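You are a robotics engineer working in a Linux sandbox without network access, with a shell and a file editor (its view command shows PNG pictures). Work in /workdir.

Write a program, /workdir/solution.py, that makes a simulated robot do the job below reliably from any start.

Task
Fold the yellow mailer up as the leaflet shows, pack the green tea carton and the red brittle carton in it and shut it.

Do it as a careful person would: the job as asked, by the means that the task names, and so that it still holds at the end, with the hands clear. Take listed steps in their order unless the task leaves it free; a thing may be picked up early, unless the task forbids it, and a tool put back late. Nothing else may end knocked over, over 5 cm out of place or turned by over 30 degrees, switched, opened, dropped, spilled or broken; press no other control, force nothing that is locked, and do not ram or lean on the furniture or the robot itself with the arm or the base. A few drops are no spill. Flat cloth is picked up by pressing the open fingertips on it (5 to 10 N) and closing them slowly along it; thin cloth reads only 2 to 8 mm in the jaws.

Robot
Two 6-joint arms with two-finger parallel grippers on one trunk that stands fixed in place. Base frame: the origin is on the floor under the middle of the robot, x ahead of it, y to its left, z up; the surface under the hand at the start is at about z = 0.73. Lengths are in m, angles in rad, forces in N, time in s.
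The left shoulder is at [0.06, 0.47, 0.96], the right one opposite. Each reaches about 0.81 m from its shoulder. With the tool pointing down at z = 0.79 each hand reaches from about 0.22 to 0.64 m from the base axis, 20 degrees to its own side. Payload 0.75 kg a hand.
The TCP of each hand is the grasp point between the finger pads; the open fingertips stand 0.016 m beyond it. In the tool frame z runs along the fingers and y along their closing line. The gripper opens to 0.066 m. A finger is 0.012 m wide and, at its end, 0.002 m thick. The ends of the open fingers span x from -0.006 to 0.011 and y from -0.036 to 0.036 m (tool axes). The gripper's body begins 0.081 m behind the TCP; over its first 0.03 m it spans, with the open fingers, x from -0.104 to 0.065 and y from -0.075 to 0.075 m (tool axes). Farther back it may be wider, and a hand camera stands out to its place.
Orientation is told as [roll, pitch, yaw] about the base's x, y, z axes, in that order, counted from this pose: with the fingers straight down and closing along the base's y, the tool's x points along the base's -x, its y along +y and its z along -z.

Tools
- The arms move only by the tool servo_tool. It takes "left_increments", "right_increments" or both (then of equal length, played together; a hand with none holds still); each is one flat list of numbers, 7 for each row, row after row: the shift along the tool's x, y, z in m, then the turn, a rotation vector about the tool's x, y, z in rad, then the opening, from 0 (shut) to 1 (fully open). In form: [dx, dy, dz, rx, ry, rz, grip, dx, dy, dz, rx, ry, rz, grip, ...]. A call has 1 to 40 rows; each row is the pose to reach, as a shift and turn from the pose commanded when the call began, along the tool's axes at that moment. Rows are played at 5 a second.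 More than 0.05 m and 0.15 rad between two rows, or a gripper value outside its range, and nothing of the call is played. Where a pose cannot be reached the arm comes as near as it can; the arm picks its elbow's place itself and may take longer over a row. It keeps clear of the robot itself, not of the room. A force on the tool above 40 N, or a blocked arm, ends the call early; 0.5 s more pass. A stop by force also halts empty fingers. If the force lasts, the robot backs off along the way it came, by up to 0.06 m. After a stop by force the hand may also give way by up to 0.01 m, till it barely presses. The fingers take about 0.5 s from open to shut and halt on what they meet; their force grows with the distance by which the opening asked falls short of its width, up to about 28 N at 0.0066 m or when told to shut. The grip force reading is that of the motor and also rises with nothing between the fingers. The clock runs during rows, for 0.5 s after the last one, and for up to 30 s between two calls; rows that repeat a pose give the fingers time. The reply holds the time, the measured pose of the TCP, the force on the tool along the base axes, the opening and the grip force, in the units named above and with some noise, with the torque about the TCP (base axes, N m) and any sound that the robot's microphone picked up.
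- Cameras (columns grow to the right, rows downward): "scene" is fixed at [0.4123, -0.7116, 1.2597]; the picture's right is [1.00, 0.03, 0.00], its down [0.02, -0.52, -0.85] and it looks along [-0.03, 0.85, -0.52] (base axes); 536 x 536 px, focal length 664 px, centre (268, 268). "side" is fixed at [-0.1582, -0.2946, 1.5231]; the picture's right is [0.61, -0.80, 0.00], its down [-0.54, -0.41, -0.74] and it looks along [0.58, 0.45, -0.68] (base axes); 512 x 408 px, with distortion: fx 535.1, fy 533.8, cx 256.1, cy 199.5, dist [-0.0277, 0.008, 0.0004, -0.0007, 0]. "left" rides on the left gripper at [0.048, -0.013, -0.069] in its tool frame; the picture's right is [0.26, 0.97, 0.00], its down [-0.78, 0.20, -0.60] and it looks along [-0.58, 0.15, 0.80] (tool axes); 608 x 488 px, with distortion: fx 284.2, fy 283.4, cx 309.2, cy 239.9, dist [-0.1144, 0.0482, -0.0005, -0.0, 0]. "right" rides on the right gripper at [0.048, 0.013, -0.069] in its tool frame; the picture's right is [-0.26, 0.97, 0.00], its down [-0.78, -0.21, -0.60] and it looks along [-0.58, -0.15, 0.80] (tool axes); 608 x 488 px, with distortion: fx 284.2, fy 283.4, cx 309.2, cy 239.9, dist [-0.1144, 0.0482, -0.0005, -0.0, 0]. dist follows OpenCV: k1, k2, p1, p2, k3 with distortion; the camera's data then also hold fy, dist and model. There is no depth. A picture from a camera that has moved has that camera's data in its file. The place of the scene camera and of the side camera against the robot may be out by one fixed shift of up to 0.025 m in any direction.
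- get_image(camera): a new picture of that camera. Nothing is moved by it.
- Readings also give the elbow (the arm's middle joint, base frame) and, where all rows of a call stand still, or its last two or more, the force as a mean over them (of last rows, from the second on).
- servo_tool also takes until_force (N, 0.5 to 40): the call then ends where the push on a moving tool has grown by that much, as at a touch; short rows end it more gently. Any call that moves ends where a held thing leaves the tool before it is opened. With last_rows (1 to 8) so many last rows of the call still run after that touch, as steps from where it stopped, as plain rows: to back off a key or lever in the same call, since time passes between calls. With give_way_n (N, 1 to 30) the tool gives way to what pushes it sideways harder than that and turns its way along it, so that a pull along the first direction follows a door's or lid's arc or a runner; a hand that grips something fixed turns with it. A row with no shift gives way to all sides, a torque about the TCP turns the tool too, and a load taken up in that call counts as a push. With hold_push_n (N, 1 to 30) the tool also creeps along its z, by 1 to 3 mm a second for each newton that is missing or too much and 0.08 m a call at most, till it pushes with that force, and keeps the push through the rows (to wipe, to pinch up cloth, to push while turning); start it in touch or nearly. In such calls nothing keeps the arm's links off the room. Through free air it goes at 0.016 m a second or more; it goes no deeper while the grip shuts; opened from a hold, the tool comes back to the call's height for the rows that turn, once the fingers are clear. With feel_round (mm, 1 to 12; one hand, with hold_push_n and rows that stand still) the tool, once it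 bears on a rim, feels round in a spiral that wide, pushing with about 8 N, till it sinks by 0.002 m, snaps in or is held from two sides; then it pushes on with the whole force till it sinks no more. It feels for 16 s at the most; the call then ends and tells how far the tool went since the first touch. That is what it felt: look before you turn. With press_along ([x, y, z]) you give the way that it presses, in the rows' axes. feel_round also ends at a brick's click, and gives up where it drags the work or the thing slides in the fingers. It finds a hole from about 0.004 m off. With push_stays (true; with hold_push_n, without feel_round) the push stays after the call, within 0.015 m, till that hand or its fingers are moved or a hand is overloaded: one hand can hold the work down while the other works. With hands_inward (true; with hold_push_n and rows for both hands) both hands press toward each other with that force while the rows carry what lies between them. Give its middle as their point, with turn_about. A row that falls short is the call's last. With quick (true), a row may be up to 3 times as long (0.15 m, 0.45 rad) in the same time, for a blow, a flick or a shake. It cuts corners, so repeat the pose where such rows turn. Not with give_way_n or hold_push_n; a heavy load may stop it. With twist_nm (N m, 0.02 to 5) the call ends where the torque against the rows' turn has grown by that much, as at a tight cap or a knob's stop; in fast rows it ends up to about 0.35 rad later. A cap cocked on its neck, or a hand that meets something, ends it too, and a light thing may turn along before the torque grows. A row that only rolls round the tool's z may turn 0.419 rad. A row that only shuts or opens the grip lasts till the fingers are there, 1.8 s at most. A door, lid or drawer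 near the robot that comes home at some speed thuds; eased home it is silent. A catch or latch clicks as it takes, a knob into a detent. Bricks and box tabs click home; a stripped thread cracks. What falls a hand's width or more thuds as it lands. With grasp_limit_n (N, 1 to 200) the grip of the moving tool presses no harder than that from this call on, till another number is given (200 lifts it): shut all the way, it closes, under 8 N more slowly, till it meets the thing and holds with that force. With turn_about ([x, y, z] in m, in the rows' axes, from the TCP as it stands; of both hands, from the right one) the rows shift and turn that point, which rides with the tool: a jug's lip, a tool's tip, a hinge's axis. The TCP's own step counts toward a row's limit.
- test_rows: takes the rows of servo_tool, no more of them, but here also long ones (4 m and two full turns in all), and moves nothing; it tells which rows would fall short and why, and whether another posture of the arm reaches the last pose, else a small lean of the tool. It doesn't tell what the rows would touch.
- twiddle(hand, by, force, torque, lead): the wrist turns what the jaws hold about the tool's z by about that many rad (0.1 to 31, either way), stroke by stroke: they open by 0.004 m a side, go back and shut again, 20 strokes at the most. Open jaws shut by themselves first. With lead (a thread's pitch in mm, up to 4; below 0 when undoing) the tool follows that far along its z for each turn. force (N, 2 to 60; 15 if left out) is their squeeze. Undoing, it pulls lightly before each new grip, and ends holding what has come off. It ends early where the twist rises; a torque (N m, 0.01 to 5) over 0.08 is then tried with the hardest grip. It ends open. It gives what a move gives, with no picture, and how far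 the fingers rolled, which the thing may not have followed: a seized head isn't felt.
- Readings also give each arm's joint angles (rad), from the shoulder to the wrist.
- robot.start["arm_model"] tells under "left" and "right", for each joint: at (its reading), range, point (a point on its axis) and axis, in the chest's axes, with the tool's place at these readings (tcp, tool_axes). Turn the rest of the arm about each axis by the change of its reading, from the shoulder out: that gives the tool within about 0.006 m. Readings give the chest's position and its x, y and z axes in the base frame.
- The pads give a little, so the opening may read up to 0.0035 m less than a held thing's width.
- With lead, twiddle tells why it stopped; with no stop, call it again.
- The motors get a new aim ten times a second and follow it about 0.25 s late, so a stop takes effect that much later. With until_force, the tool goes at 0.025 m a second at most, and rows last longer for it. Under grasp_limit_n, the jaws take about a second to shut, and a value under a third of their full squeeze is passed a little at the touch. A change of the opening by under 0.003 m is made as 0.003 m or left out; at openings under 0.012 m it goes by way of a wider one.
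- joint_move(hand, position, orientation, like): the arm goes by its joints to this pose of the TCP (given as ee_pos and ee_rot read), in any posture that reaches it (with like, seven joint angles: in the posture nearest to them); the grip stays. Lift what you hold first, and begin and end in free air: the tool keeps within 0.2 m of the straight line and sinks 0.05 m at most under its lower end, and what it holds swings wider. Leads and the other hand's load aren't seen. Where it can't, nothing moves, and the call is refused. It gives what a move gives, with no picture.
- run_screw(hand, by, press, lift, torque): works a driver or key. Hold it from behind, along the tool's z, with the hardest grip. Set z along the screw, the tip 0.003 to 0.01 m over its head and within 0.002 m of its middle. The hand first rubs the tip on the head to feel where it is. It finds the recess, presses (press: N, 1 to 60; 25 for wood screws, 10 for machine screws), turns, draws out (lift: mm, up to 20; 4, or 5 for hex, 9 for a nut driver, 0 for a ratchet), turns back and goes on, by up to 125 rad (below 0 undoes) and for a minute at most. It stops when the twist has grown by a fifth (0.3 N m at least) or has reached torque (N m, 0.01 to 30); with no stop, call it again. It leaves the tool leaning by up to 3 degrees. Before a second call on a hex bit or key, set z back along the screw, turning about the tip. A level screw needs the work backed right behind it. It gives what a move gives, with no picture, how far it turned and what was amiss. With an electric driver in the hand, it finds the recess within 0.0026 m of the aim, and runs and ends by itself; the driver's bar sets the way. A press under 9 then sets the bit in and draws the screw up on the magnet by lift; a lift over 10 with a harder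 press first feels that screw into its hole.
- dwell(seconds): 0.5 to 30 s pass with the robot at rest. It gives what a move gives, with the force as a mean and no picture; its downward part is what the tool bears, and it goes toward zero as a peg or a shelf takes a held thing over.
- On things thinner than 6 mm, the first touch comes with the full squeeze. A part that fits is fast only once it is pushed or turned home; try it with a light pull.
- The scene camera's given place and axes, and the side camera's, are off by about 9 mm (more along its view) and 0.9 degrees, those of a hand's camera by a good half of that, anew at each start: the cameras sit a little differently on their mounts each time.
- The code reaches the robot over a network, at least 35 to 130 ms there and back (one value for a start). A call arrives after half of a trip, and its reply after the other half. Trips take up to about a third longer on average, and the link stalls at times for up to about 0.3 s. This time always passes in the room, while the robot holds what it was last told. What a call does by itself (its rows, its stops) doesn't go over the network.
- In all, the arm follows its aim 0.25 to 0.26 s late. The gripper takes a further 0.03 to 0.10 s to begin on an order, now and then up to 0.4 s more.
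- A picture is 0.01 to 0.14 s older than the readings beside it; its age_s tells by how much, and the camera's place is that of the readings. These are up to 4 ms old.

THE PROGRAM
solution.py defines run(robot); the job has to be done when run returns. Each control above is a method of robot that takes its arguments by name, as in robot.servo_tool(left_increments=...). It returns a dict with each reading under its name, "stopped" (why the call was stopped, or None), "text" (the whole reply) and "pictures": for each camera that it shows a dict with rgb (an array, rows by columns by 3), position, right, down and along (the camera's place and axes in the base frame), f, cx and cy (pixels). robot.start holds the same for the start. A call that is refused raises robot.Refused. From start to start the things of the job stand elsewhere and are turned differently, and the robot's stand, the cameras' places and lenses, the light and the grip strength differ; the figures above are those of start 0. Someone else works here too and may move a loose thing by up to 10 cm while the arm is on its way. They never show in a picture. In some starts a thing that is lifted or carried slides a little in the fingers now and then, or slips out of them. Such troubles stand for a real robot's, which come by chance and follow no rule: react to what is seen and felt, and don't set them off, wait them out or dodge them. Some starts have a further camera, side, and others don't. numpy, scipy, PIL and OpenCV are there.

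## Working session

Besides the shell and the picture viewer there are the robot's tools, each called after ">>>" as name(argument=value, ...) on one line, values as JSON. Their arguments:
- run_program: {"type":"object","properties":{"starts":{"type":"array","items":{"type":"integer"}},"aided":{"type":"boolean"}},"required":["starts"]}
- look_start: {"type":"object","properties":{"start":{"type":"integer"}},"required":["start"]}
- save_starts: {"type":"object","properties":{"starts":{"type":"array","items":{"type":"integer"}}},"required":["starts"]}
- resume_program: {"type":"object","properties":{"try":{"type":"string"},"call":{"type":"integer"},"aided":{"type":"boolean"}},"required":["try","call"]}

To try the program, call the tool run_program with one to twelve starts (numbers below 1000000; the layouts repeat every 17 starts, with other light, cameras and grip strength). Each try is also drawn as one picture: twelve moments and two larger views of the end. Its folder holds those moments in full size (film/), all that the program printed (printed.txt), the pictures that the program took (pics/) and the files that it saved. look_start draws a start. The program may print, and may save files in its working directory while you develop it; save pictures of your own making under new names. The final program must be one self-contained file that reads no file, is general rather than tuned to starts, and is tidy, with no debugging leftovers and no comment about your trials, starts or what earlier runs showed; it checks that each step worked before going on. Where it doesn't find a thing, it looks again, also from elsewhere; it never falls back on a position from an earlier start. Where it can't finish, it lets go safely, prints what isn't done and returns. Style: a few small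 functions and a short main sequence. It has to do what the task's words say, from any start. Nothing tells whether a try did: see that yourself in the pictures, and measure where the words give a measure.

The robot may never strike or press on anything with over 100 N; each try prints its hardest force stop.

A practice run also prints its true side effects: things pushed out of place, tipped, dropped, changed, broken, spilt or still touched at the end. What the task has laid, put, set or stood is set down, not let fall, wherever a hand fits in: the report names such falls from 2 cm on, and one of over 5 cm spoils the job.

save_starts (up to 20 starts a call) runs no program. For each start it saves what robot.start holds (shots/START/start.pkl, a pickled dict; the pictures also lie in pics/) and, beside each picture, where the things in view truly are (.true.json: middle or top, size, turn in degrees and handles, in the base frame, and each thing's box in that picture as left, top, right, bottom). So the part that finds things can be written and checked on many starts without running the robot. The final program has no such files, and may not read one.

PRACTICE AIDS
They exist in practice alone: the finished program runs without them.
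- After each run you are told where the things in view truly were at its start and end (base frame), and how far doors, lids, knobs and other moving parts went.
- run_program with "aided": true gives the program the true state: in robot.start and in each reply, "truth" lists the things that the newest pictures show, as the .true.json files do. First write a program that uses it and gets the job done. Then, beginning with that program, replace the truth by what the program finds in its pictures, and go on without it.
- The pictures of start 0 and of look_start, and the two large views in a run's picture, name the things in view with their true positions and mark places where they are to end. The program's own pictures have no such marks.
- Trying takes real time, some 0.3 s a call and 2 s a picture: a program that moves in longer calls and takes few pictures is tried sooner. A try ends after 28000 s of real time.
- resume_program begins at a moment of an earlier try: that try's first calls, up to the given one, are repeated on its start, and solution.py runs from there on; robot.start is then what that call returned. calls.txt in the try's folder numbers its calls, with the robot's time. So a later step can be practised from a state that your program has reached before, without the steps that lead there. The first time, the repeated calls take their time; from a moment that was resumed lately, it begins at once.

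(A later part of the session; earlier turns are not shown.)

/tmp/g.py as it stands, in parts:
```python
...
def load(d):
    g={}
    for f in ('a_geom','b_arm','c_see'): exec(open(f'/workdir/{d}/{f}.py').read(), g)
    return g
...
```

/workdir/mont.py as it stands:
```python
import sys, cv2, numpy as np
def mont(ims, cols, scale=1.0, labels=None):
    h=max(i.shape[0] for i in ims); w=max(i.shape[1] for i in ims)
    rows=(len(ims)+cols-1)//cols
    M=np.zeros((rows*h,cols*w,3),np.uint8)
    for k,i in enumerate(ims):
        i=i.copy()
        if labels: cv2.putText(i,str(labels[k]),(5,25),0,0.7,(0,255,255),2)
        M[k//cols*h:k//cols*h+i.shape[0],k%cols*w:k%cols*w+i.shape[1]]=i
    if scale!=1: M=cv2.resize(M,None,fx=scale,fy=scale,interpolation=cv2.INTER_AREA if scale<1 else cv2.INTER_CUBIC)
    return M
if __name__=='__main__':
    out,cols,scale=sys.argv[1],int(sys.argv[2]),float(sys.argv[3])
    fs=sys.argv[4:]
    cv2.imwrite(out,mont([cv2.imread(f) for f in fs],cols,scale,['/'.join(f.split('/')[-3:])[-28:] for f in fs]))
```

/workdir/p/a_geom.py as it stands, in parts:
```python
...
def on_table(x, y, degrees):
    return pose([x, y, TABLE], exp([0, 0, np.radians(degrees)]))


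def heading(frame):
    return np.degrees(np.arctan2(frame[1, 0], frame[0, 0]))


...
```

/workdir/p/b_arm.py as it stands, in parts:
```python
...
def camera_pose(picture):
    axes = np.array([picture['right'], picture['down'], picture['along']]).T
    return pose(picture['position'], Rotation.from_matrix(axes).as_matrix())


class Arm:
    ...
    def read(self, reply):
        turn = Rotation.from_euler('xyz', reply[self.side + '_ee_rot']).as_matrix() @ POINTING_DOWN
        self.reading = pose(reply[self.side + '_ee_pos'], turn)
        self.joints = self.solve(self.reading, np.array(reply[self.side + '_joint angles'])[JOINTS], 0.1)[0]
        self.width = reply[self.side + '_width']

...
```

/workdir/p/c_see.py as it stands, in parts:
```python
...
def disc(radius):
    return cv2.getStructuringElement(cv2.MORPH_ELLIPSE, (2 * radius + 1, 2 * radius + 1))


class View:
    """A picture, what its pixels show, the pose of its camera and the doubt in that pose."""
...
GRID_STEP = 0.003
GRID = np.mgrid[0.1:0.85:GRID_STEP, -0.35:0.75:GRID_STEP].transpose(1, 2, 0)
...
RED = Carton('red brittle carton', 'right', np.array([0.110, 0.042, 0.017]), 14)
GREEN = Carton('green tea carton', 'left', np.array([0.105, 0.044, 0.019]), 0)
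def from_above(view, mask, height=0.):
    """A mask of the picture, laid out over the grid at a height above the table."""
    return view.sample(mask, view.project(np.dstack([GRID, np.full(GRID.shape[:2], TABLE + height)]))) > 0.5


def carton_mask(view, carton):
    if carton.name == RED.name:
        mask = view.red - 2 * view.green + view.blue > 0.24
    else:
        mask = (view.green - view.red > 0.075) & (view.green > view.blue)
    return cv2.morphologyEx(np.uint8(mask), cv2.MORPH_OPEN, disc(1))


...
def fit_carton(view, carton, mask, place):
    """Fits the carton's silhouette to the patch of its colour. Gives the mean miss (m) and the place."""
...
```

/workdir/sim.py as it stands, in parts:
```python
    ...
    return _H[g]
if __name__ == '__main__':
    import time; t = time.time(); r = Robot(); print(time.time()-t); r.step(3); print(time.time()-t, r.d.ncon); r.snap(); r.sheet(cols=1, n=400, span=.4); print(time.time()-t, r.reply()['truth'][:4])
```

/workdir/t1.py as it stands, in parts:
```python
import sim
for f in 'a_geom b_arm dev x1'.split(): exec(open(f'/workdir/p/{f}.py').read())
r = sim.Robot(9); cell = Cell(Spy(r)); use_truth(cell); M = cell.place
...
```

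```bash
cd /workdir && cat p/f_fold.py
```

```text
# ---------------------------------------------------------------- folding: the front and back walls

FOLDING_PLACE = on_table(0.377, 0.12, 0)


def pry_wing(cell, force, angle):
    """Bends the flat left wing up by pushing on its cut edge with one fingertip, along the wing."""
    out, edge = np.array([0., 1., 0.]), np.array([187., 138., 0.])

    def at(tip, push=(0, 0, 0), step=5, lean=4):
        return key('left', cell.place, tip, -90, lean, 180, 1, 1, push, step)

    def arc(degrees, share=1., beyond=1, step=5):
        along = out * np.cos(np.radians(degrees)) + UP * np.sin(np.radians(degrees))
        return at(edge - out * 56 + along * (56 + beyond), -along * force * share, step, np.interp(degrees, (0, 50), (4, 12)))
    cell.move(left=[at(edge + out * 12 + UP * 70, step=None)])
    survey(cell, 'left')
    way = [at(edge + out * 12 + UP * 4, step=20), at(edge + out * 5, step=3), at(edge + out, -out * 2 - UP, 2), at(edge + out, -out * force - UP)]
    cell.move(left=way + [arc(degrees) for degrees in np.linspace(0, angle, 13)]); say(cell, 'pried', 'left')
    cell.move(left=[arc(angle, 0.5), arc(angle, 0), arc(angle, 0, 30, 15)])
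    survey(cell, 'left', 'left lid wing')


def swing_lid(cell, angle=106):
    """Gets a finger under the bent wing, pinches the wing and swings the lid up by it, with the back wall."""
    def low(y, z, step):
        return key('left', cell.place, (185, y, z), -95, 56, 180, 1, 1, step=step)

    def at(wall, grip=0., y=121, step=14):
        angles = {'back wall': wall, 'lid': min(0, 87 - wall), 'left lid wing': np.interp(wall, (0, 20, 60), (36, 15, 2))}
        frame = cell.place @ panel_frames(np.eye(4), angles)['left lid wing']
        return key('left', frame, (185, y, 0), -95, 90, 180, grip, 1, step=step)
    cell.move(left=[low(175, 50, None)])
    survey(cell, 'left')
    way = [low(152, 3, 14), low(120, 2.5, 7), at(0, 1, step=7)] + [at(0, grip) for grip in (0.7, 0.4, 0.2, 0, 0, 0)]
    cell.move(options=FIRM, left=way); say(cell, 'pinch', 'left')
    check(pinched(cell, 'left'), 'the wing is not in the fingers')
    cell.move(left=[at(wall) for wall in np.linspace(0, angle, 16)[1:]] + [at(angle)] * 20); say(cell, 'swung', 'left')
    way = [at(wall, step=25) for wall in np.linspace(angle, 48, 6)] + [at(48, grip) for grip in (0.3, 0.6, 0.6)]
    cell.move(left=way + [at(48, 0.6, 185, 25)])
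    cell.angles.update({'back wall': 48, 'left lid wing': 12})
    survey(cell, 'left', 'back wall', 'left lid wing')


def lift_lid(cell):
    """Lifts the lid off the table, so that there is room for the blank farther out and a way to take hold of it."""
    if cell.angles['back wall'] > 38:
        return
    far = apply(cell.place, EDGES.points)[:, 0].max()
    bring(cell, on_table(np.clip(far - 0.29, 0.31, 0.33), 0.12, 0))
    if cell.angles['left lid wing'] < 12:
        cell.move(right=press(cell, 'right', 180, 115, -60, 38, 90)); say(cell, 'hold', 'right')
        for force in (10, 12, 14):
            if cell.angles['left lid wing'] < 12:
                pry_wing(cell, force, 50)
        check(cell.angles['left lid wing'] >= 9, 'the wing does not come off the table')
        cell.move(right=away(cell, 'right', 60))
    cell.move(right=press(cell, 'right', -30, 62, -80, 45, -90)); say(cell, 'hold', 'right')
    swing_lid(cell)
    check(cell.angles['back wall'] > 38, 'the lid has not come up')
    cell.move(right=away(cell, 'right', 120))


def crease_front_wall(cell, tilt=45, twist=25):
    """Holds the flat front wall down and lifts the rest by the left wing, so that the wall's crease takes a set.

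    The wing, which was bent to get under the lid, is bent back meanwhile.
    """
    def at(tilt, wing, grip=0., y=100, step=14):
        frames = panel_frames(about((0, -1, 0), tilt, (*PANELS['front wall'].hinge, 0)), {**cell.angles, 'left lid wing': wing})
        return key('left', cell.place @ frames['left lid wing'], (178, y, BOARD / 2), -97, 90, 180, grip, step=step)
    now = np.interp(cell.angles['left lid wing'], (-25, 22, 65), (-25, 22, 38))
    cell.move(right=press(cell, 'right', -84, 60, -88, 45, -90, force=20))
    way = [beside(cell, 'left'), at(0, now, 1, 165, None), at(0, now, 1, step=20)] + [at(0, now, grip) for grip in (0.6, 0.3, 0, 0, 0)]
    way += [at(part * tilt, now * (1 - part)) for part in np.linspace(0, 1, 8)[1:]] + [at(tilt, -twist / 2)] + [at(tilt, -twist)] * 8
    cell.move(left=way); say(cell, 'tilted', 'left')
    way = [at(part * tilt, 0, step=22) for part in np.linspace(1, 0, 5)] + [at(0, 0, grip) for grip in (0.4, 0.8, 0.8)]
    cell.move(left=way + [at(0, 0, 0.8, 165, 25), beside(cell, 'left')])
    cell.move(right=away(cell, 'right'))
    cell.angles.update({'left lid wing': 0, 'front wall': 13})


def push_front_wall(cell, angle):
    """Gets a finger under the front wall and folds it far over, so that it springs back to upright."""
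    slope = np.array([np.sin(np.radians(16.5)), 0, -np.cos(np.radians(16.5))])

    def at(wall, shift=(0, 0, 0), force=0., step=12):
        hinge, along = np.array([-56.5, -15, 1]), np.array([-np.cos(np.radians(wall)), 0, np.sin(np.radians(wall))])
        tip = hinge + along * 64.5 + np.interp(wall, (50, 74), (9, 17)) * (slope if wall < 74 else -along) + shift
        frame = cell.place @ pose(tip / 1000) @ about((-1, 0, 0), np.interp(wall, (60, 110), (0, 15)))
        return key('left', frame, (0, 0, 0), 0, 12, 180, 1, 1, -along * force, step)
    now = min(74, cell.angles['front wall'])
    way = [at(now, (-14, 0, 30), step=20), at(now, (-12, 0, 0)), at(now, step=4)]
    way += [at(wall, force=np.interp(wall, (40, 60), (3, 0)), step=7) for wall in np.linspace(now, 74, 9)]
    cell.move(left=way + [at(wall) for wall in np.linspace(74, angle, 7)[1:]] + [at(angle)] * 25); say(cell, 'over', 'left')
    cell.move(left=[at(wall, step=20) for wall in np.linspace(angle, 74, 5)] + [at(74, (-5, 0, 55), step=25)])
    cell.angles.update({'front wall': 86, 'left front ear': -15, 'right front ear': -15})
    survey(cell, 'left', 'front wall')


def raise_front_wall(cell):
    bring(cell, on_table(0.388, 0.12, 0))
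    if cell.angles['front wall'] < 7:
        crease_front_wall(cell)
    cell.move(left=[key('left', cell.place, (-120, 25, 100), 0, 4, 180, 1, 1, step=None)])
    survey(cell, 'left', 'front wall', 'left lid wing')
    check(cell.angles['front wall'] >= 7, 'the front wall does not come off the table')
    cell.move(right=press(cell, 'right', 28, 75, -95, 47, -90)); say(cell, 'hold', 'right')
    push_front_wall(cell, 156)
    if 7 < cell.angles['front wall'] < 84.5:
        push_front_wall(cell, 161)
    check(cell.angles['front wall'] > 81, 'the front wall does not stand')
    cell.move(right=away(cell, 'right', 120))


def raise_back_wall(cell, angle=156):
    """Folds the back wall far over from behind, so that it springs back to nearly upright."""
    def at(wall, clear=2., y=68, step=14):
        tip = swung('back wall', (np.interp(wall, (90, 130), (144, 112)), y, -clear), {'back wall': wall})
        toward, lean = np.interp(wall, (60, 100), (-100, -117)), np.interp(wall, (100, 160), (82, 48))
        return key('left', cell.place, tip, toward, lean, -108, step=step)
    bring(cell, FOLDING_PLACE, 0.01)
    now = cell.angles['back wall']
    cell.move(right=press(cell, 'right', 5, 170, -90, 45, -90, 1)); say(cell, 'hold', 'right')
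    way = [beside(cell, 'left', -140), at(now + 10, 30, 200, None), at(now, 18, 170, 30), at(now, 14, step=20)]
    cell.move(left=way + [at(wall) for wall in np.linspace(now, angle, 12)] + [at(angle)] * 25); say(cell, 'over', 'left')
    cell.move(left=[at(wall, step=22) for wall in np.linspace(angle, angle / 2, 6)] + [at(angle / 2, 12, 180, 30), beside(cell, 'left')])
    survey(cell, 'left', 'back wall')
    check(cell.angles['back wall'] > 68, 'the back wall does not stand')
    cell.move(right=away(cell, 'right'))


# ---------------------------------------------------------------- folding: the sides

def push_ear(cell, side, end):
    """Folds an ear far in, so that it springs back to square."""
    wall, ear = end + ' wall', f'left {end} ear'
    sign, height, lean, spin, swerve, angle = (1, 12, 53, 180, 14, 155) if end == 'back' else (-1, 22, 54, -110, 5, 158)

    def at(turn, z=0., step=10, shift=(0, 0, 0)):
        tip = swung(ear, (sign * (56.5 + height), 132, z), {wall: cell.angles[wall], ear: turn})
        return key(side, cell.place, tip + shift, -90 + sign * np.interp(turn, (60, 150), (0, swerve)), lean, spin, step=step)
    now = cell.angles[f'{side} {end} ear']
    way = [at(now, -18, None, (0, 60, 70)), at(now, -18, 30, (0, 25, 0)), at(now, -18, 15)]
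    way += [at(turn, np.interp(turn, (0, 90, 150), (-6, -1, -4))) for turn in np.linspace(now, angle, 11)[1:]]
    cell.move(**{side: way + way[-1:] * 20}); say(cell, 'ear over', side)
    cell.move(**{side: [at(turn, -3, 18) for turn in np.linspace(angle, angle / 2, 5)] + [at(angle / 2, -3, 35, (0, 90, 60))]})
    cell.angles[f'{side} {end} ear'] = 88


def fold_ears(cell, side):
    for _ in range(3):
        open_ears = [end for end in ('back', 'front') if cell.angles[f'{side} {end} ear'] < 68]
        if not open_ears:
            return
        for end in open_ears:
            push_ear(cell, side, end)
        survey(cell, side, f'{side} back ear', f'{side} front ear')
    raise Trouble(f'the {side} ears do not stay in')


def on_inner_wall(outer, roll, reach, z=0.):
    """A place on the inner wall, with the outer wall raised and the inner wall rolled by these angles."""
    angles = {'left outer wall': outer, 'left wall top': roll / 2, 'left inner wall': roll / 2}
    return swung('left inner wall', (0, 165 + reach, z), angles)


def raise_side(cell, side):
    """The hand on the front wall tips the blank onto a finger of the other, which then raises the side."""
    other, sign = OTHER[side], SIDES[side]

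    def at(tip, step=14):
        return key(side, cell.place, tip + np.array([-12, 0, 0]), -90, 50, 180, 1, 1, step=step)

    def holding(degrees, aside, force=0):
        held = pinch_front_wall(cell, other, force=force)
        change = pose((0, -sign * aside / 1000, degrees / 1000)) @ about((sign, 0, 0), degrees, (0, -sign * 93, 0))
        return held._replace(pose=cell.place @ change @ inv(cell.place) @ held.pose, step=0.007)
    cell.move(**{other: [holding(0, 0), holding(6, 0), holding(6, 40)], side: [at((0, 208, 70), None)]})
    cell.move(**{side: [at((0, 208, 4)), at((0, 192, 4), 10)]}); say(cell, 'lifted', side)
    cell.move(**{other: [holding(6, 0), holding(0, 0), holding(0, 0, 12)]}); say(cell, 'down', side)
    way = [at(on_inner_wall(outer, np.interp(outer, (0, 90), (10, 30)), 24)) for outer in np.linspace(0, 90, 10)]
    cell.move(**{side: way + [at(on_inner_wall(92, 45, 22))] * 15}); say(cell, 'up', side)
    rest = on_inner_wall(45, 15, 22, -12)
    cell.move(**{side: [at(on_inner_wall(70, 30, 22), 20), at(rest, 20), at(rest + (0, 75, 25), 25)]})
    cell.angles.update({f'{side} outer wall': 48, f'{side} wall top': 7, f'{side} inner wall': 3})
    survey(cell, side, f'{side} outer wall')
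    check(cell.angles[f'{side} outer wall'] > 30, f'the {side} side has not come up')


def pinch_back_wall(cell, wall, back=0., grip=0., force=0., **more):
    frame = cell.place @ about((0, -1, 0), wall - 90, (56.5, 0, BOARD / 2))
    return backed(key('right', frame, (56.5, 74, 49), -90, 68, -90, grip, push=-UP * force, **more), back)


def hold_back_wall(cell):
    """The right hand pinches the back wall past its flat ear and holds it upright."""
    cell.move(right=leave_front_wall(cell, 'right') + [beside(cell, 'right', -90)])
    survey(cell, 'right', 'back wall')
    now = cell.angles['back wall']
    way = [pinch_back_wall(cell, now, 85, 0.8, step=None), pinch_back_wall(cell, now, 0, 0.8, step=20)]
    way += [pinch_back_wall(cell, now, 0, grip) for grip in (0.4, 0, 0, 0)]
    cell.move(right=way + [pinch_back_wall(cell, wall) for wall in np.linspace(now, 87, 4)] + [pinch_back_wall(cell, 87, force=12)]); say(cell, 'back held', 'right')
    check(pinched(cell, 'right'), 'the back wall is not in the fingers')
    cell.angles['back wall'] = 87


def leave_back_wall(cell):
    return [pinch_back_wall(cell, 86, 0, grip) for grip in (0, 0.3, 0.7, 0.7)] + [pinch_back_wall(cell, 86, 85, 0.7, step=25)]


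def over_side(cell, side, y, z, grip=1., spin=180, **more):
    """A key from above with the inner fingertip at a place across the middle of a side."""
    frame = cell.place @ pose(np.array([2, SIDES[side] * y, z]) / 1000) @ about((0, -1, 0), 26)
    return key(side, frame, (0, 0, 0), -90, 0, spin, grip, -1, **{'step': 9, **more})


def roll_side(cell, side):
    """Rolls the raised side over the ears with one finger, backs it with the other and works its tabs into the slots."""
    def astride(grip, z=12, **more):
        return over_side(cell, side, 95 - max(66 * grip, 5), z, grip, **more)
    way = [over_side(cell, side, y, z, step=step) for y, z, step in ((205, 130, None), (215, 55, 25), (150, 68, 14), (100, 82, 12), (78, 88, 9))]
    for turn in np.linspace(50, 158, 12):
        _, y, z = on_inner_wall(90, turn, np.interp(turn, (50, 90, 140, 158), (32, 50, 54, 61)), -1)
        way.append(over_side(cell, side, y, z, min(1, (np.interp(turn, (95, 125), (120, 97)) - y) / 66)))
    cell.move(**{side: way + [astride(grip) for grip in (0.42, 0.35, 0.28)]})
    for squeeze in (4, 7, 4):
        if cell.clicks < 2:
            cell.move(options=FIRM, **{side: [astride(grip) for grip in (0.2, 0.1, 0, 0, 0)]}); say(cell, 'squeeze', side)
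            cell.move(options={'grasp_limit_n': squeeze}, **{side: [astride(0)] * 3})
            way = ((10, 6), (9, 12), (8, 18), (8, 18), (8, 18), (8, 9), (8, 0))
            cell.move(**{side: [astride(0, z, push=-UP * force) for z, force in way]}); say(cell, 'slid', side)
    cell.move(options=FIRM, **{side: [astride(grip) for grip in (0.25, 0.4, 0.4)] + [astride(0.4, 85, step=20)]}); say(cell, 'out', side)
    cell.angles.update({f'{side} {name}': 90 for name in ('outer wall', 'wall top', 'inner wall', 'front ear', 'back ear')})


def seat_side(cell, side):
    """Presses the top of a rolled side down level, which sends the tabs home."""
    def at(z, **more):
        return over_side(cell, side, 87, z, 0, -90, **more)
    cell.move(**{side: [at(85), at(72), at(67, step=4)] + [at(67, push=-UP * 22)] * 4 + [at(67), at(125, step=20)]}); say(cell, 'seated', side)


def side_is_fast(cell, side):
    return cell.clicks > 0 and cell.angles[f'{side} outer wall'] > 78


def fold_side(cell, side):
    other = OTHER[side]
    if side_is_fast(cell, side):
        return
    hold_box(cell, other, FOLDING_PLACE, 0.014)
    if cell.angles[f'{side} outer wall'] < 30:
        fold_ears(cell, side)
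        raise_side(cell, side)
    if side == 'left':
        hold_back_wall(cell)
    roll_side(cell, side)
    cell.move(**{other: (leave_back_wall(cell) if side == 'left' else leave_front_wall(cell, other)) + [beside(cell, other)]})
    seat_side(cell, side)
    cell.move(**{side: [beside(cell, side)]})
    survey(cell, other, f'{side} outer wall')
    check(side_is_fast(cell, side), f'the {side} tabs have not clicked home')
```

```bash
cd /workdir && cat p/h_shut.py p/dev.py; ls runs/056_start71 runs/056_start71/pics | head -60
```

```text
# ---------------------------------------------------------------- shutting

SHUTTING_PLACE = on_table(0.364, 0.026, 0)
WINGS = ('left lid wing', 'right lid wing')


def lid_slope(cell):
    """How far the lid leans over the box from upright."""
    return cell.angles['lid'] + cell.angles['back wall'] - 90


def with_lid(cell, slope):
    """The crease angles with the lid at this slope."""
    return {**cell.angles, 'lid': slope + 90 - cell.angles['back wall']}


def fold_tuck(cell, angle=118):
    """The right hand holds the lid; the left one pinches the tuck flap from the side and turns it about its crease."""
    def flap(turn, grip=0., back=0., step=12):
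        return backed(key('left', cell.frames(**{'tuck flap': turn})['tuck flap'], (265, 44, BOARD / 2), -96, 90, 0, grip, step=step), back)

    def lid(y, grip, step=12):
        return key('right', cell.place, swung('lid', (186, y, BOARD / 2), cell.angles), -90, 66, -90, grip, step=step)
    if cell.angles['tuck flap'] > 45:
        return
    slide_box(cell, SHUTTING_PLACE, 0.007)
    now, shut = cell.angles['tuck flap'], (0.6, 0.3, 0, 0, 0)
    cell.move(left=[flap(now, 1, 70, None), flap(now, 1, step=20)], right=[lid(175, 0.9, None), lid(64, 0.9, 20)])
    cell.move(options=FIRM, left=[flap(now, grip) for grip in shut], right=[lid(64, grip) for grip in shut]); say(cell, 'pinched', 'left')
    cell.move(left=[flap(turn) for turn in np.linspace(now, angle, 12)[1:]]); say(cell, 'twist', 'left')
    way = [flap(angle)] * 8 + [flap(turn) for turn in np.linspace(angle, angle / 2, 6)]
    cell.move(left=way + [flap(angle / 2, grip) for grip in (0.3, 0.6, 0.6)] + [flap(angle / 2, 0.6, 80, 25)]); say(cell, 'tuck free', 'left')
    cell.move(right=[lid(64, grip) for grip in (0.3, 0.7, 0.7)] + [lid(175, 0.7, 25)])
    survey(cell, 'left', 'lid', 'tuck flap')
    check(cell.angles['tuck flap'] > 45, 'the tuck flap is not folded')


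def pinch_wing(cell, side, turn, slope, grip=0., back=0., step=15):
    """A key with the jaws across a wing, from above the upright lid; the hand rides with the wing and the lid.

    As the wings come to face each other, the hands lean apart to leave room for their rails.
    """
    upright, apart = with_lid(cell, 0), np.interp(turn, (68, 90), (0, 11))
    tip = swung('left lid wing', (181, 127, BOARD / 2), {**upright, 'left lid wing': turn}) - (0, apart / 3, 0)
    frame = about((0, -1, 0), slope, swung('lid', (121.5, 0, BOARD / 2), upright))
    frame = cell.place @ frame @ about((-SIDES[side], 0, 0), apart, tip * (1, SIDES[side], 1))
    return backed(key(side, frame, tip, min(turn, 81) - 90, 25, -90, grip, push=(0, -apart / 6 * (grip == 0), 0), step=step), back)


def wings_are_in(cell):
    """The lower the lid, the less a wing that is left outside can hang down, and the less is seen of one inside."""
    slope = lid_slope(cell)
    return slope > 84 or slope > 30 and min(cell.angles[wing] for wing in WINGS) > np.interp(slope, (45, 65), (76, 45))


def take_wings(cell, *sides):
    slope, ways = lid_slope(cell), {}
    for side in sides:
        now = cell.angles[side + ' lid wing']
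        opened = np.interp(now, (30, 80), (0.8, 0.35))
        way = [(now, slope, opened, 55, None), (now, slope, opened)] + [(now, slope, part * opened) for part in (0.6, 0.25, 0, 0, 0)]
        ways[side] = [aloft(cell, side)] + [pinch_wing(cell, side, *one) for one in way]
    cell.move(options=FIRM, **ways); say(cell, 'pinched', sides[0])
    check(all(pinched(cell, side, 0.011) for side in sides), 'the wings are not in the fingers')


def set_lid(cell, high, deepest=80):
    """Bends the lid well down by its left wing, so that it will sink over the wings by itself, and hands it to the right hand."""
    def at(slope, grip=0., back=0., step=15):
        angles = {**with_lid(cell, slope), 'left lid wing': np.interp(slope, (40, 80), (0, -12))}
        return backed(key('left', cell.frames(**angles)['left lid wing'], (192, 108, BOARD / 2), -96, 90, 0, grip, step=step), back)
    now = lid_slope(cell)
    way = [at(now, 1, 70, None), at(now, 1, step=20)] + [at(now, grip) for grip in (0.6, 0.3, 0, 0, 0)]
    cell.move(options=FIRM, left=way, right=[aloft(cell, 'right')]); say(cell, 'side pinch', 'left')
    check(pinched(cell, 'left'), 'the wing is not in the fingers')
    cell.move(left=[at(slope) for slope in np.linspace(now, deepest, 10)[1:]] + [at(deepest)] * 20); say(cell, 'lid down', 'left')
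    cell.move(left=[at(slope) for slope in np.linspace(deepest, high, 9)[1:]]); say(cell, 'lid up', 'left')
    cell.angles = {**with_lid(cell, high), 'left lid wing': 0}
    survey(cell, 'right')
    take_wings(cell, 'right')
    cell.move(left=[at(high, grip) for grip in (0.3, 0.7, 0.7)] + [at(high, 0.7, 70, 25)]); say(cell, 'handed', 'left')


def tuck_wings(cell, high=12, low=40, angle=96):
    """Pinches both wings, turns them in at once, so that the box feels no net twist, and takes them down into the box."""
    def both(keys, options=None):
        cell.move(options=options, **{side: [pinch_wing(cell, side, *one) for one in keys] for side in SIDES})
    slide_box(cell, SHUTTING_PLACE, 0.012)
    if cell.angles['left lid wing'] < 30:
        set_lid(cell, high)
        take_wings(cell, 'left')
    else:
        take_wings(cell, *SIDES)
    cell.move(**{side: [pinch_wing(cell, side, turn, high) for turn in np.linspace(cell.angles[wing], 68, 11)] for side, wing in zip(SIDES, WINGS)}); say(cell, 'twist', 'left')
    both([(68, high)] * 2 + [(turn, high) for turn in np.linspace(68, angle, 7)], {'grasp_limit_n': 4}); say(cell, 'cocked', 'left'); say(cell, 'cocked', 'right')
    both([(angle, lowered) for lowered in np.linspace(high, low, 9)[1:]] + [(angle, low)] * 3); say(cell, 'low', 'left')
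    both([(90, low, 0.15)] + [(84, low, 0.3)] * 4 + [(84, low + 4, 0.3, 34)], FIRM); say(cell, 'wings free', 'left')
    cell.move(**{side: [shifted(cell, side, (0, sign * 50, 8)), shifted(cell, side, (0, sign * 110, 40))] for side, sign in SIDES.items()})
    cell.angles = {**with_lid(cell, low - 3), **dict.fromkeys(WINGS, 87)}
    survey(cell, 'right', 'lid', *WINGS)
    check(wings_are_in(cell), 'the wings are not inside')


def over_box(cell, tip, tilt, width=0., push=(0, 0, 0), step=8):
    """A key for the right hand from above, with the jaws along x and the front fingertip at a place."""
    frame = cell.place @ pose(tip / 1000) @ about((0, -1, 0), tilt)
    held = key('right', frame, (width / 2, 0, 2), -90, 32, -90, width / 66, step=step)
    return held._replace(push=cell.place[:3, :3] @ push)


def behind_box(cell, x=0., y=0., **more):
    """A key with the back of the shut left fingers flat along the back wall."""
    tip = swung('back wall', (96, 8, -3), cell.angles) + (x, y, y / 3)
    return key('left', cell.place, tip, -114.6, 70, -99, **more)


def tuck_is_in(cell):
    return cell.angles['tuck flap'] > 76 and lid_slope(cell) > 56


def steer_tuck(cell, deepest=120):
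    """Bends the tuck flap with one fingertip until its edge is behind the front wall, and lowers the lid with the other."""
    def at(slope, tuck, clear=4., off=0., step=7):
        angles = {**with_lid(cell, slope), 'tuck flap': tuck}
        front = swung('tuck flap', (np.interp(slope, (55, 70), (272, 266)), 28, -off), angles)
        x, _, z = swung('lid', (193, 28, -clear - off), angles) - front
        push = np.array([np.interp(tuck, (70, 115), (0, 3)), 0, -4 * (clear <= 0)]) * (off == 0)
        return over_box(cell, front, max(0, np.degrees(np.arctan2(z, x))), min(66, np.hypot(x, z)), push, step)
    slide_box(cell, SHUTTING_PLACE, 0.018)
    slope, tuck = lid_slope(cell), cell.angles['tuck flap']
    cell.move(right=[key('right', cell.place, (-20, 110, 230), -50, 20, -90, 1, step=None), at(slope, tuck, 10, 50, None)],
              left=[beside(cell, 'left', -99, 220), behind_box(cell, 25, 130, step=None), behind_box(cell, 14, 10, step=25), behind_box(cell, step=6)]); say(cell, 'backed', 'left')
    way = [at(slope + share * (46 - slope), tuck + share * (deepest - tuck)) for share in np.linspace(0, 1, 10)]
    cell.move(right=[at(slope, tuck, 10, 12, 20)] + way + way[-1:] * 2); say(cell, 'bent', 'right')
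    cell.move(right=[at(48, deepest, 2), at(54, deepest, 0), at(62, deepest, 0)] + [at(62, deepest, 0)] * 2); say(cell, 'in', 'right')
    cell.move(right=[at(70, deepest - 6, 0)] * 2); say(cell, 'in', 'right')
    cell.move(right=[at(70, 100, 0, 4, 5), at(70, 100, 0, 15)])
    cell.move(right=[shifted(cell, 'right', (-20, 0, 70))], left=[behind_box(cell, 14, 10, step=8), behind_box(cell, 25, 130, step=25)])
    cell.angles = {**with_lid(cell, 67), 'tuck flap': 100}
    survey(cell, 'right', 'lid', 'tuck flap', *WINGS)
    check(tuck_is_in(cell) and wings_are_in(cell), 'the tuck flap is not inside')


def press_lid(cell):
    def at(slope, clear=3., **more):
        return over_box(cell, swung('lid', (212, 0, -clear), with_lid(cell, slope)), 5, **more)
    now = lid_slope(cell)
    way = [at(now, 60, step=None), at(now, 20, step=25)] + [at(slope) for slope in np.linspace(now, 90, 4)]
    cell.move(right=way + [at(90, push=-UP * 5)] * 25); say(cell, 'pressed', 'right')
    cell.move(right=[at(90), at(90, 15, step=4), at(90, 90, step=25)])
    cell.move(**{side: [aloft(cell, side)] for side in SIDES})
    cell.angles = {**with_lid(cell, 89), 'tuck flap': 90}
    survey(cell, 'right', 'lid', 'tuck flap')
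    check(lid_slope(cell) > 84 and tuck_is_in(cell), 'the lid does not stay shut')


def shut(cell):
    if not wings_are_in(cell):
        tuck_wings(cell)
    if not tuck_is_in(cell):
        steer_tuck(cell)
    press_lid(cell)
# ---- development helpers
import pickle, time, os
np.set_printoptions(precision=3, suppress=True, linewidth=200)
CELL = []
class Spy:
    "counts calls and logs pictures"
    def __init__(s, robot, n=0): s.r = robot; s.start = robot.start; s.Refused = robot.Refused; s.n = n; s.known = {}; s.pics = []; s.note(robot.start); s.t0 = time.time()
    def note(s, r):
        s.fresh = [t['name'] for t in r.get('truth', [])]
        for t in r.get('truth', []): s.known[t['name']] = t
    def __getattr__(s, k):
        def f(**kw):
            r = getattr(s.r, k)(**kw); s.n += 1; s.note(r)
            if k == 'servo_tool' and CELL and 'dump' not in dir(type(s.r)):
                pickle.dump((s.n, r['t'], r['stopped'], {h: dict(goal=a.goal, lead=a.lead, push=a.push, command=a.command, offsets=a.offsets, moved=h + '_increments' in kw, **{q: r[h + '_' + q] for q in ('joint angles', 'ee_pos', 'ee_rot', 'contact_force', 'moment', 'width')}) for h, a in CELL[0].arms.items()}), open('track.pkl', 'ab'))
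            if k == 'get_image': s.pics = (s.pics + [(kw['camera'], r['pictures'][kw['camera']])])[-4:]
            extra = [l for l in r['text'].split('\n') if l and not l.startswith(('t:', 'left_', 'right_', 'chest', 'left joints', 'right joints'))]
            if extra and k != 'get_image': print('TEXT', s.n, extra)
            return r
        return f
def I(v): return ','.join(str(round(x)) for x in v)
def short(n): return ''.join(w[0] for w in n.split()).upper() if ' ' in n else n
def use_truth(cell, place=True):
    K = cell.robot.known; m = K['yellow mailer']
    if place: cell.place = on_table(*m['centre'][:2], m['yaw'] + 90)
    for n in CREASES:
        if 'yellow mailer ' + n in K: cell.angles[n] = K['yellow mailer ' + n]['now']
SAID = {}
def say(cell, label='', side=None):
    K = cell.robot.known; m = K.get('yellow mailer'); s = ''
    if side:
        a = cell.arms[side]; t = [.003, 0, .016]; p = apply(inv(cell.place) @ a.where(), t)*1000
        s = f"err {I(p - apply(inv(cell.place) @ a.forward(a.goal), t)*1000)} w{a.width*1000:.0f} F {I(cell.reply[side+'_contact_force'])}"
    ang = ' '.join(f"{short(n)}{'' if 'yellow mailer '+n in cell.robot.fresh else '?'} {K['yellow mailer '+n]['now']:.{int(abs(K['yellow mailer '+n]['now']) < 10)}f}" for n in CREASES if 'yellow mailer '+n in K and abs(K['yellow mailer '+n]['now'] - SAID.get(n, 0)) > 1.9 and not SAID.update({n: K['yellow mailer '+n]['now']}))
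    print(cell.robot.n, f"t{cell.reply['t']:.0f}", label, s, m and f"| {I(np.array(m['centre'][:2])*1000)} {m['yaw']+90:.0f}{' tilt %.0f' % m['tilt'] if m['tilt'] > .5 else ''} |", ang, flush=True)
def keep(cell, name):
    if 'dump' in dir(type(cell.robot.r)): return
    d = {k: v for k, v in cell.__dict__.items() if k not in ('robot', 'arms')}
    pickle.dump((d, {h: a.__dict__ for h, a in cell.arms.items()}, cell.robot.n, cell.robot.known), open(name + '.state', 'wb')); print('STATE', name, 'at call', cell.robot.n)
def back(robot, path):
    d, arms, n, known = pickle.load(open(path, 'rb')); cell = Cell.__new__(Cell); cell.__dict__.update(d); cell.arms = {}
    for h in arms: cell.arms[h] = Arm.__new__(Arm); cell.arms[h].__dict__.update(arms[h])
    cell.robot = Spy(robot, n); cell.robot.known = {**known, **cell.robot.known}
    return cell


def from_old(robot, path, n):
    d = pickle.load(open(path, 'rb')); st = pickle.load(open(f'/workdir/shots/{n}/start.pkl', 'rb'))
    class R: start = st
    cell = Cell(R); cell.robot = Spy(robot, d['n']); cell.reply = d['last']; cell.robot.note(d['last'])
    for h, a in cell.arms.items():
        a.read(d['last']); a.offsets = d['off'][h]; a.mount = d['mount'][h]; a.command = d['cmd'][h]; a.goal = a.solve(a.command, a.joints)[0] + a.offsets; a.grip = d['grip'][h]
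    cell.place = d['M']; return cell
def peek(cell, *cams, label='peek'):
    for c in cams: cell.robot.get_image(camera=c)
    say(cell, label)
def logged(cell, views, loose, found):
    K = cell.robot.known; m = K.get('yellow mailer'); T = {n: K['yellow mailer '+n]['now'] for n in CREASES if 'yellow mailer '+n in K}
    pics = [(c, {**p, 'rgb': cv2.imencode('.png', p['rgb'])[1]}) for c, p in cell.robot.pics[-len(views):]]
    pickle.dump(dict(pics=pics, frames=[v.frame for v in views], doubts=[v.doubt[[0, 3]] for v in views], place=cell.place, angles=cell.angles, loose=loose, truth=T, m=m, found=tuple(found[:5])), open('/tmp/survey.pkl' if 'dump' in dir(type(cell.robot.r)) else f'survey{cell.robot.n:03d}.pkl', 'wb'))
    ang = ' '.join(f"{short(n)} {a:.0f}" + (f"({T[n]:.0f})" if n in T and abs(T[n]-a) > 2.5 else '') for n, a in found.angles.items() if abs(T.get(n, a) - a) > 3.5 or abs(a - cell.angles[n]) > 3.5)
    p = np.r_[found.place[:2, 3]*1000, heading(found.place)]
    print(cell.robot.n, f'  SEE {found.score:.0f} {found.share:.2f}', I(p), 'moved', I(p - np.r_[cell.place[:2, 3]*1000, heading(cell.place)]), m and f"vs {I(p - np.r_[np.array(m['centre'][:2])*1000, m['yaw']+90])}", ang, flush=True)
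def quiet():
    import sys
    if 'sim' not in sys.modules: sys.stdout = open('log.txt', 'w', buffering=1)
def margin(cell, side, keys):
    "smallest joint margin along the keys, or None"
    arm = cell.arms[side]
    try: rows = arm.route([keys[0]._replace(step=None)] + keys[1:]); n = len(arm.route([keys[0]._replace(step=None)]))
    except Trouble: return None
    J = np.array([r[0] for r in rows[n-1:]]); m = np.minimum(J - arm.limits[0], arm.limits[1] - J).min(0)
    return f'{m.min():.2f}j{m.argmin()}'
def sayc(cell, carton, place):
    t = cell.robot.known.get(carton.name)
    print('    ', carton.name[:3], I(place[:3, 3]*1000), round(heading(place)), t and f"true {I(np.array(t['centre'])*1000)} {t['yaw']:.0f} tilt {t['tilt']:.0f}")
def contacts():
    import mujoco
    m, d = r.m, r.d; f = np.zeros(6); out = {}
    for i, (a, b) in enumerate(d.contact.geom):
        mujoco.mj_contactForce(m, d, i, f); k = m.geom(a).name + '/' + m.geom(b).name
        o = out.setdefault(k, [0, 0]); o[0] += f[0]; o[1] = o[1] + f[0]*apply(inv(cell.place), d.contact.pos[i])*1000
    print('   C', '; '.join(f"{'/'.join(short(n) if n in PANELS else n[:12] for n in k.split('/'))} {v[0]:.1f} @{I(v[1]/v[0])}" for k, v in out.items() if v[0] > .3 and not k.endswith('carton')))
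def ghost(cell, side, k):
    "worst force that joint friction can feign at a pose, and joints"
    arm = cell.arms[side]
    try: q = arm.posture(k.pose)
    except Trouble: return 'X'
    A = np.linalg.inv(arm.chain(q)[1].T)[:3] * STIFFNESS * PLAY
    return f"{max(np.linalg.norm(A @ s) for s in product((1, -1), repeat=6)):.0f}N[{I(q*57.3)}]"
def dry(cell, step, *args):
    "plans a step without moving: smallest joint margin, least elbow bend and wrist bend of each arm"
    import copy
    c = copy.copy(cell); c.arms = copy.deepcopy(cell.arms); c.angles = dict(cell.angles); J = {s: [] for s in SIDES}
    def move(carrying=False, options=None, **keys):
        for side, way in keys.items():
            for k in way:
                rows = c.arms[side].route([k]); c.arms[side].increments(rows)
                J[side] += [r[0] for r in (rows if k.step else rows[-1:])]
    c.move = move; g = globals(); old = g['say'], g['survey']; g['say'] = g['survey'] = lambda *a, **k: None
    try: step(c, *args)
    except Trouble as e: return 'X' + str(e)[4]
    finally: g['say'], g['survey'] = old
    out = []; dry.J = J
    for s, q in J.items():
        if q: q = np.array(q); m = np.minimum(q - c.arms[s].limits[0], c.arms[s].limits[1] - q).min(0); G = max(np.linalg.norm(np.array(list(product((1, -1), repeat=6))) @ (np.linalg.inv(c.arms[s].chain(j)[1].T)[:3] * STIFFNESS * PLAY).T, axis=1).max() for j in q[::3]); out.append(f'{s[0]}{m.min()*57.3:.0f}j{m.argmin()} {G:.0f}N')
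    return ' '.join(out)
def note(*a): print('    ', *a, flush=True)
def noteb(cell, view, carton, area):
    place = find_carton([view], carton, .0216 if carton is RED else .0026)
    note('in box', f'{area / carton.size[0] / carton.size[1]:.2f}', place is not None and (I((inv(cell.place) @ place)[:3, 3] * 1000), round(heading(inv(cell.place) @ place))))
runs/056_start71:
calls.txt
film
film.png
log.txt
pics
printed.txt
s1.state
solution.py
survey046.pkl
survey051.pkl
survey075.pkl
survey080.pkl
survey104.pkl
survey109.pkl
survey133.pkl
survey138.pkl
track.pkl

runs/056_start71/pics:
000_left.json
000_left.png
000_right.json
000_right.png
000_scene.json
000_scene.png
000_side.json
000_side.png
001_scene.json
001_scene.png
002_side.json
002_side.png
003_left.json
003_left.png
004_right.json
004_right.png
008_left.json
008_left.png
009_right.json
009_right.png
012_left.json
012_left.png
013_right.json
013_right.png
016_left.json
016_left.png
017_right.json
017_right.png
019_left.json
019_left.png
020_right.json
020_right.png
023_left.json
023_left.png
024_right.json
024_right.png
027_left.json
027_left.png
028_right.json
028_right.png
```

```bash
cd /workdir && ls runs/056_start71/pics/*.png | sed -n 20,45p | xargs -n1 basename | tr '\n' ' '; sed -n 24,40p runs/056_start71/calls.txt | cut -c1-150; ./lg 056_start83 8 10 | cut -c1-220
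```

```text
028_right.png 029_scene.png 030_side.png 031_right.png 032_scene.png 033_side.png 034_right.png 035_scene.png 036_side.png 038_right.png 049_left.png 050_right.png 051_scene.png 052_side.png 054_left.png 055_right.png 056_scene.png 057_side.png 058_right.png 059_scene.png 060_side.png 062_right.png 063_scene.png 064_side.png 065_right.png 066_scene.png 24 26.8 s get_image
25 27.9 s get_image
26 28.4 s get_image
27 29.0 s get_image
28 29.1 s get_image
29 29.2 s get_image
30 29.3 s get_image
31 29.4 s get_image
32 29.5 s get_image
33 32.5 s servo_tool
34 32.5 s get_image
35 33.9 s servo_tool
36 35.1 s servo_tool
37 36.1 s servo_tool
38 37.4 s servo_tool
39 38.6 s servo_tool
40 39.6 s servo_tool
## 8 fetch the red carton
246 t480 gripped 14 err 3,1,1 w41 F -6,-3,2 | 365,121 1 | 
     red 558,-136,730 -1 true 556,-130,739 180 tilt 0
248 t485 set err -1,0,1 w41 F 0,-2,9 | 365,121 1 | 
     red 335,-115,730 90 true 331,-114,738 -89 tilt 0
253   SEE 102 0.61 371,116,0 moved 0,0,0 vs 6,-5,-1
## 9 pack the green carton
255 t494 hug err 1,-1,0 w0 F -4,9,4 | 366,120 1 | 
255 t494 hug err 1,1,1 w0 F -4,-12,4 | 366,120 1 | 
260   SEE 124 0.61 355,58,0 moved 0,-2,0 vs 4,-4,-1
271 t511 gripped 0 err -4,-1,-4 w43 F 2,1,3 | 351,62 1 | 
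     gre 388,500,730 0 true 376,504,739 1 tilt 0
TEXT 272 ['stopped in row 7 (left hand): the held thing left the tool']
Trouble: stopped in row 7 (left hand): the held thing left the tool.
272 t513 TROUBLE  | 351,62 1 | 
     anchored left 2,0,3,-2,-6,-4
     anchored right 3,-1,3,1,-6,-6
286   SEE 175 0.71 356,58,0 moved 1,1,0 vs 5,-4,-1
291   SEE 164 0.70 355,58,0 moved 0,0,0 vs 4,-4,-1
300   SEE 152 0.67 357,58,0 moved 1,0,-1 vs 6,-5,0
     in box 0.00 ('28,441,3', 180)
Trouble: the green tea carton is not under the hand.
305 t544 TROUBLE  | 351,63 0 | 
317   SEE 177 0.72 357,59,0 moved 0,0,0 vs 6,-4,0
322   SEE 159 0.70 356,58,0 moved 0,0,0 vs 5,-5,0
331   SEE 152 0.68 357,58,-1 moved 1,0,0 vs 5,-5,-1
     in box 0.00 ('23,442,3', -180)
Trouble: the green tea carton is not under the hand.
336 t573 TROUBLE  | 352,63 0 | 
348   SEE 174 0.73 357,59,-1 moved 0,1,0 vs 5,-4,-1
353   SEE 161 0.70 357,59,-1 moved 0,0,0 vs 5,-4,-1
362   SEE 154 0.68 357,59,-1 moved 0,0,0 vs 5,-4,-1
     in box 0.00 ('25,441,3', 0)
Trouble: the green tea carton is not under the hand.
367 t601 TROUBLE  | 352,63 0 | 
379   SEE 173 0.72 357,59,-1 moved 1,0,0 vs 5,-4,-1
384   SEE 158 0.69 357,59,-1 moved 0,0,0 vs 5,-4,-1
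393   SEE 151 0.68 357,58,-1 moved 0,-1,0 vs 5,-5,-1
     in box 0.00 ('25,439,3', -1)
Trouble: the green tea carton is not under the hand.
398 t630 TROUBLE  | 352,63 0 | 
NOT DONE pack the green carton
```

```bash
cd /workdir && ls runs/056_start83/pics/*.png | tail -70 | xargs -n1 basename | tr '\n' ' '; python3 mont.py v/a.png 3 0.8 runs/056_start71/pics/034_right.png runs/056_start71/pics/035_scene.png runs/056_start71/pics/038_right.png
```

```text
296_side.png 298_left.png 312_left.png 313_right.png 314_scene.png 315_side.png 317_left.png 318_right.png 319_scene.png 320_side.png 323_left.png 326_left.png 327_right.png 328_scene.png 329_side.png 330_left.png 331_scene.png 332_side.png 334_left.png 343_left.png 344_right.png 345_scene.png 346_side.png 348_left.png 349_right.png 350_scene.png 351_side.png 354_left.png 357_left.png 358_right.png 359_scene.png 360_side.png 361_left.png 362_scene.png 363_side.png 365_left.png 374_left.png 375_right.png 376_scene.png 377_side.png 379_left.png 380_right.png 381_scene.png 382_side.png 385_left.png 388_left.png 389_right.png 390_scene.png 391_side.png 392_left.png 393_scene.png 394_side.png 396_left.png 405_left.png 406_right.png 407_scene.png 408_side.png 410_left.png 411_right.png 412_scene.png 413_side.png 416_left.png 419_left.png 420_right.png 421_scene.png 422_side.png 423_left.png 424_scene.png 425_side.png 427_left.png 
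```

View /workdir/v/a.png

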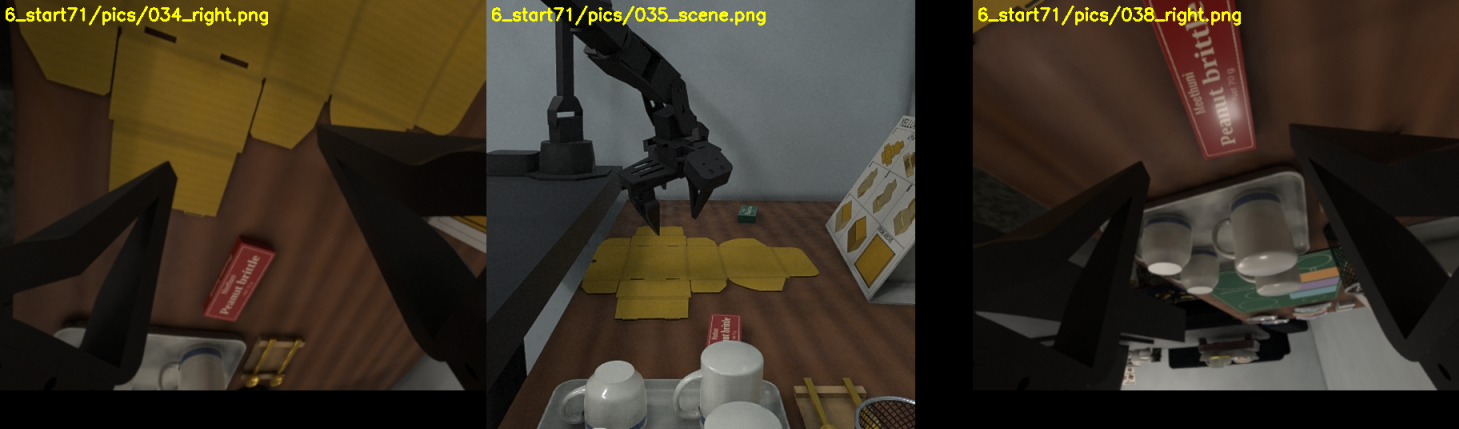

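```bash
cd /workdir && cat /tmp/g.py; cat mkp; python3 mont.py v/a.png 3 0.8 runs/056_start83/pics/330_left.png runs/056_start83/pics/334_left.png runs/056_start83/pics/298_left.png
```

```text
import glob, json, sys
from multiprocessing import Pool
def load(d):
    g={}
    for f in ('a_geom','b_arm','c_see'): exec(open(f'/workdir/{d}/{f}.py').read(), g)
    return g
G=[load('bak/p054'), load('p')]; np=G[0]['np']; cv2=G[0]['cv2']
def one(d):
    out=[]; n=[0,0]; clusters={}
    for f in sorted(glob.glob(f'{d}/pics/*.png'))[:110]:
        if 'right' in f: continue
        p=json.load(open(f[:-3]+'json')); p=p.get('camera',p) if 'right' not in p else p; p['rgb']=cv2.imread(f)[:,:,::-1]
        r=[g['find_carton']([g['View'](p, g['camera_pose'](p), (.002,.005))], g['GREEN']) for g in G]
        for i in (0,1): n[i]+= r[i] is not None
        if r[0] is not None and r[1] is None: out.append('lost '+f[-13:-4])
        if r[1] is not None and (r[1][1,3]<.25 or r[1][1,3]>.62): out.insert(0,'odd '+f[-13:-4])
        if r[1] is not None:
            k=next((k for k in clusters if np.linalg.norm(np.array(k)-r[1][:2,3]*1000)<60), tuple((r[1][:2,3]*1000).round().astype(int).tolist())); clusters[k]=clusters.get(k,0)+1
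    return f"{d[-2:]} {n} {clusters} {out[:3]}"
print('\n'.join(Pool(8).map(one, sorted(glob.glob('/workdir/runs/054_start[56][1367]')))))
#!/bin/bash
cd /workdir; cat p/[a-w]_*.py p/dev.py "$@" > solution.py; python3 -m py_compile solution.py; date
```

View /workdir/v/a.png

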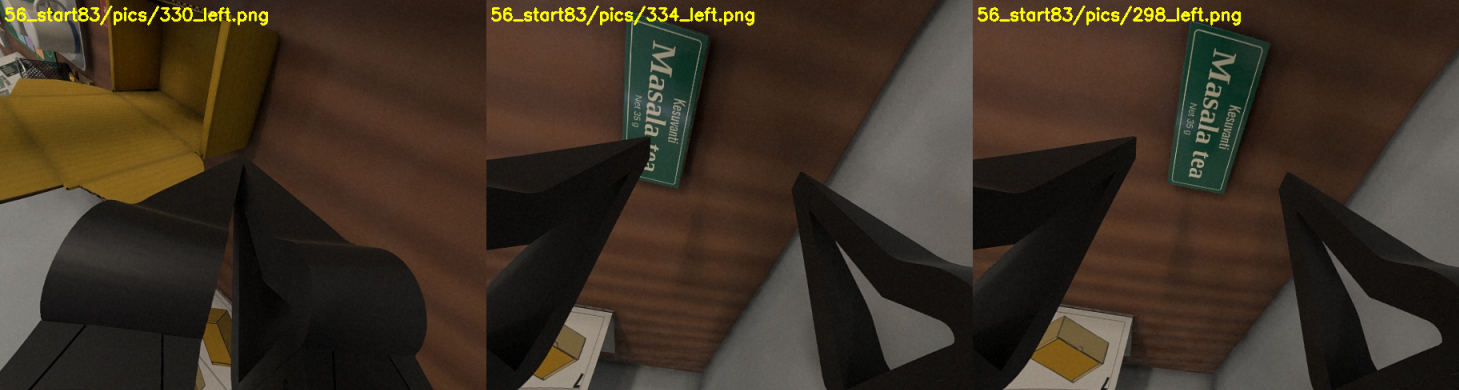

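```bash
cd /workdir && cat > /tmp/h.py <<'E'
import json, sys
g={}
for f in ('a_geom','b_arm','c_see'): exec(open(f'/workdir/p/{f}.py').read(), g)
globals().update(g)
def view(f):
    p=json.load(open(f[:-3]+'json')); p=p.get('camera',p) if 'right' not in p else p; p['rgb']=cv2.imread(f)[:,:,::-1]
    return View(p, camera_pose(p), (.002,.005))
if __name__=='__main__' or 1:
  for f,c in (('056_start71/pics/038_right',RED),('056_start71/pics/034_right',RED),('056_start83/pics/334_left',GREEN),('056_start83/pics/330_left',GREEN),('056_start83/pics/365_left',GREEN)):
    v=view(f'/workdir/runs/{f}.png'); mask=carton_mask(v,c)
    plan = cv2.morphologyEx(np.uint8(from_above(v, mask > 0, c.size[2] / 2)), cv2.MORPH_CLOSE, disc(3))
    for contour in cv2.findContours(plan, cv2.RETR_EXTERNAL, cv2.CHAIN_APPROX_SIMPLE)[0]:
        middle, (width, length), degrees = cv2.minAreaRect(contour[..., ::-1].copy())
        start = on_table(*GRID[0, 0] + np.array(middle) * GRID_STEP, degrees + 90 * (length > width))
        m,p=fit_carton(v,c,mask,start)
        print(f, round(width*3), round(length*3), start[:2,3].round(3), round(m,4), p[:2,3].round(3), round(heading(p)))
    cv2.imwrite('/workdir/v/m_'+f[-8:].replace('/','')+'.png', np.dstack([mask*255, v.hidden*255, mask*0]).astype(np.uint8))
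E
python3 /tmp/h.py; ls v | grep m_
```

```text
056_start71/pics/038_right 46 43 [ 0.412 -0.147] 0.0148 [ 0.412 -0.148] 80
056_start71/pics/038_right 9 6 [ 0.386 -0.217] 0.0079 [ 0.409 -0.157] 69
056_start71/pics/034_right 115 45 [ 0.389 -0.17 ] 0.0041 [ 0.391 -0.173] 81
056_start83/pics/334_left 42 105 [0.378 0.496] 0.0029 [0.378 0.498] 179
056_start83/pics/365_left 42 108 [0.379 0.496] 0.003 [0.378 0.498] 179
m_330_left.png
m_334_left.png
m_34_right.png
m_365_left.png
m_38_right.png
```

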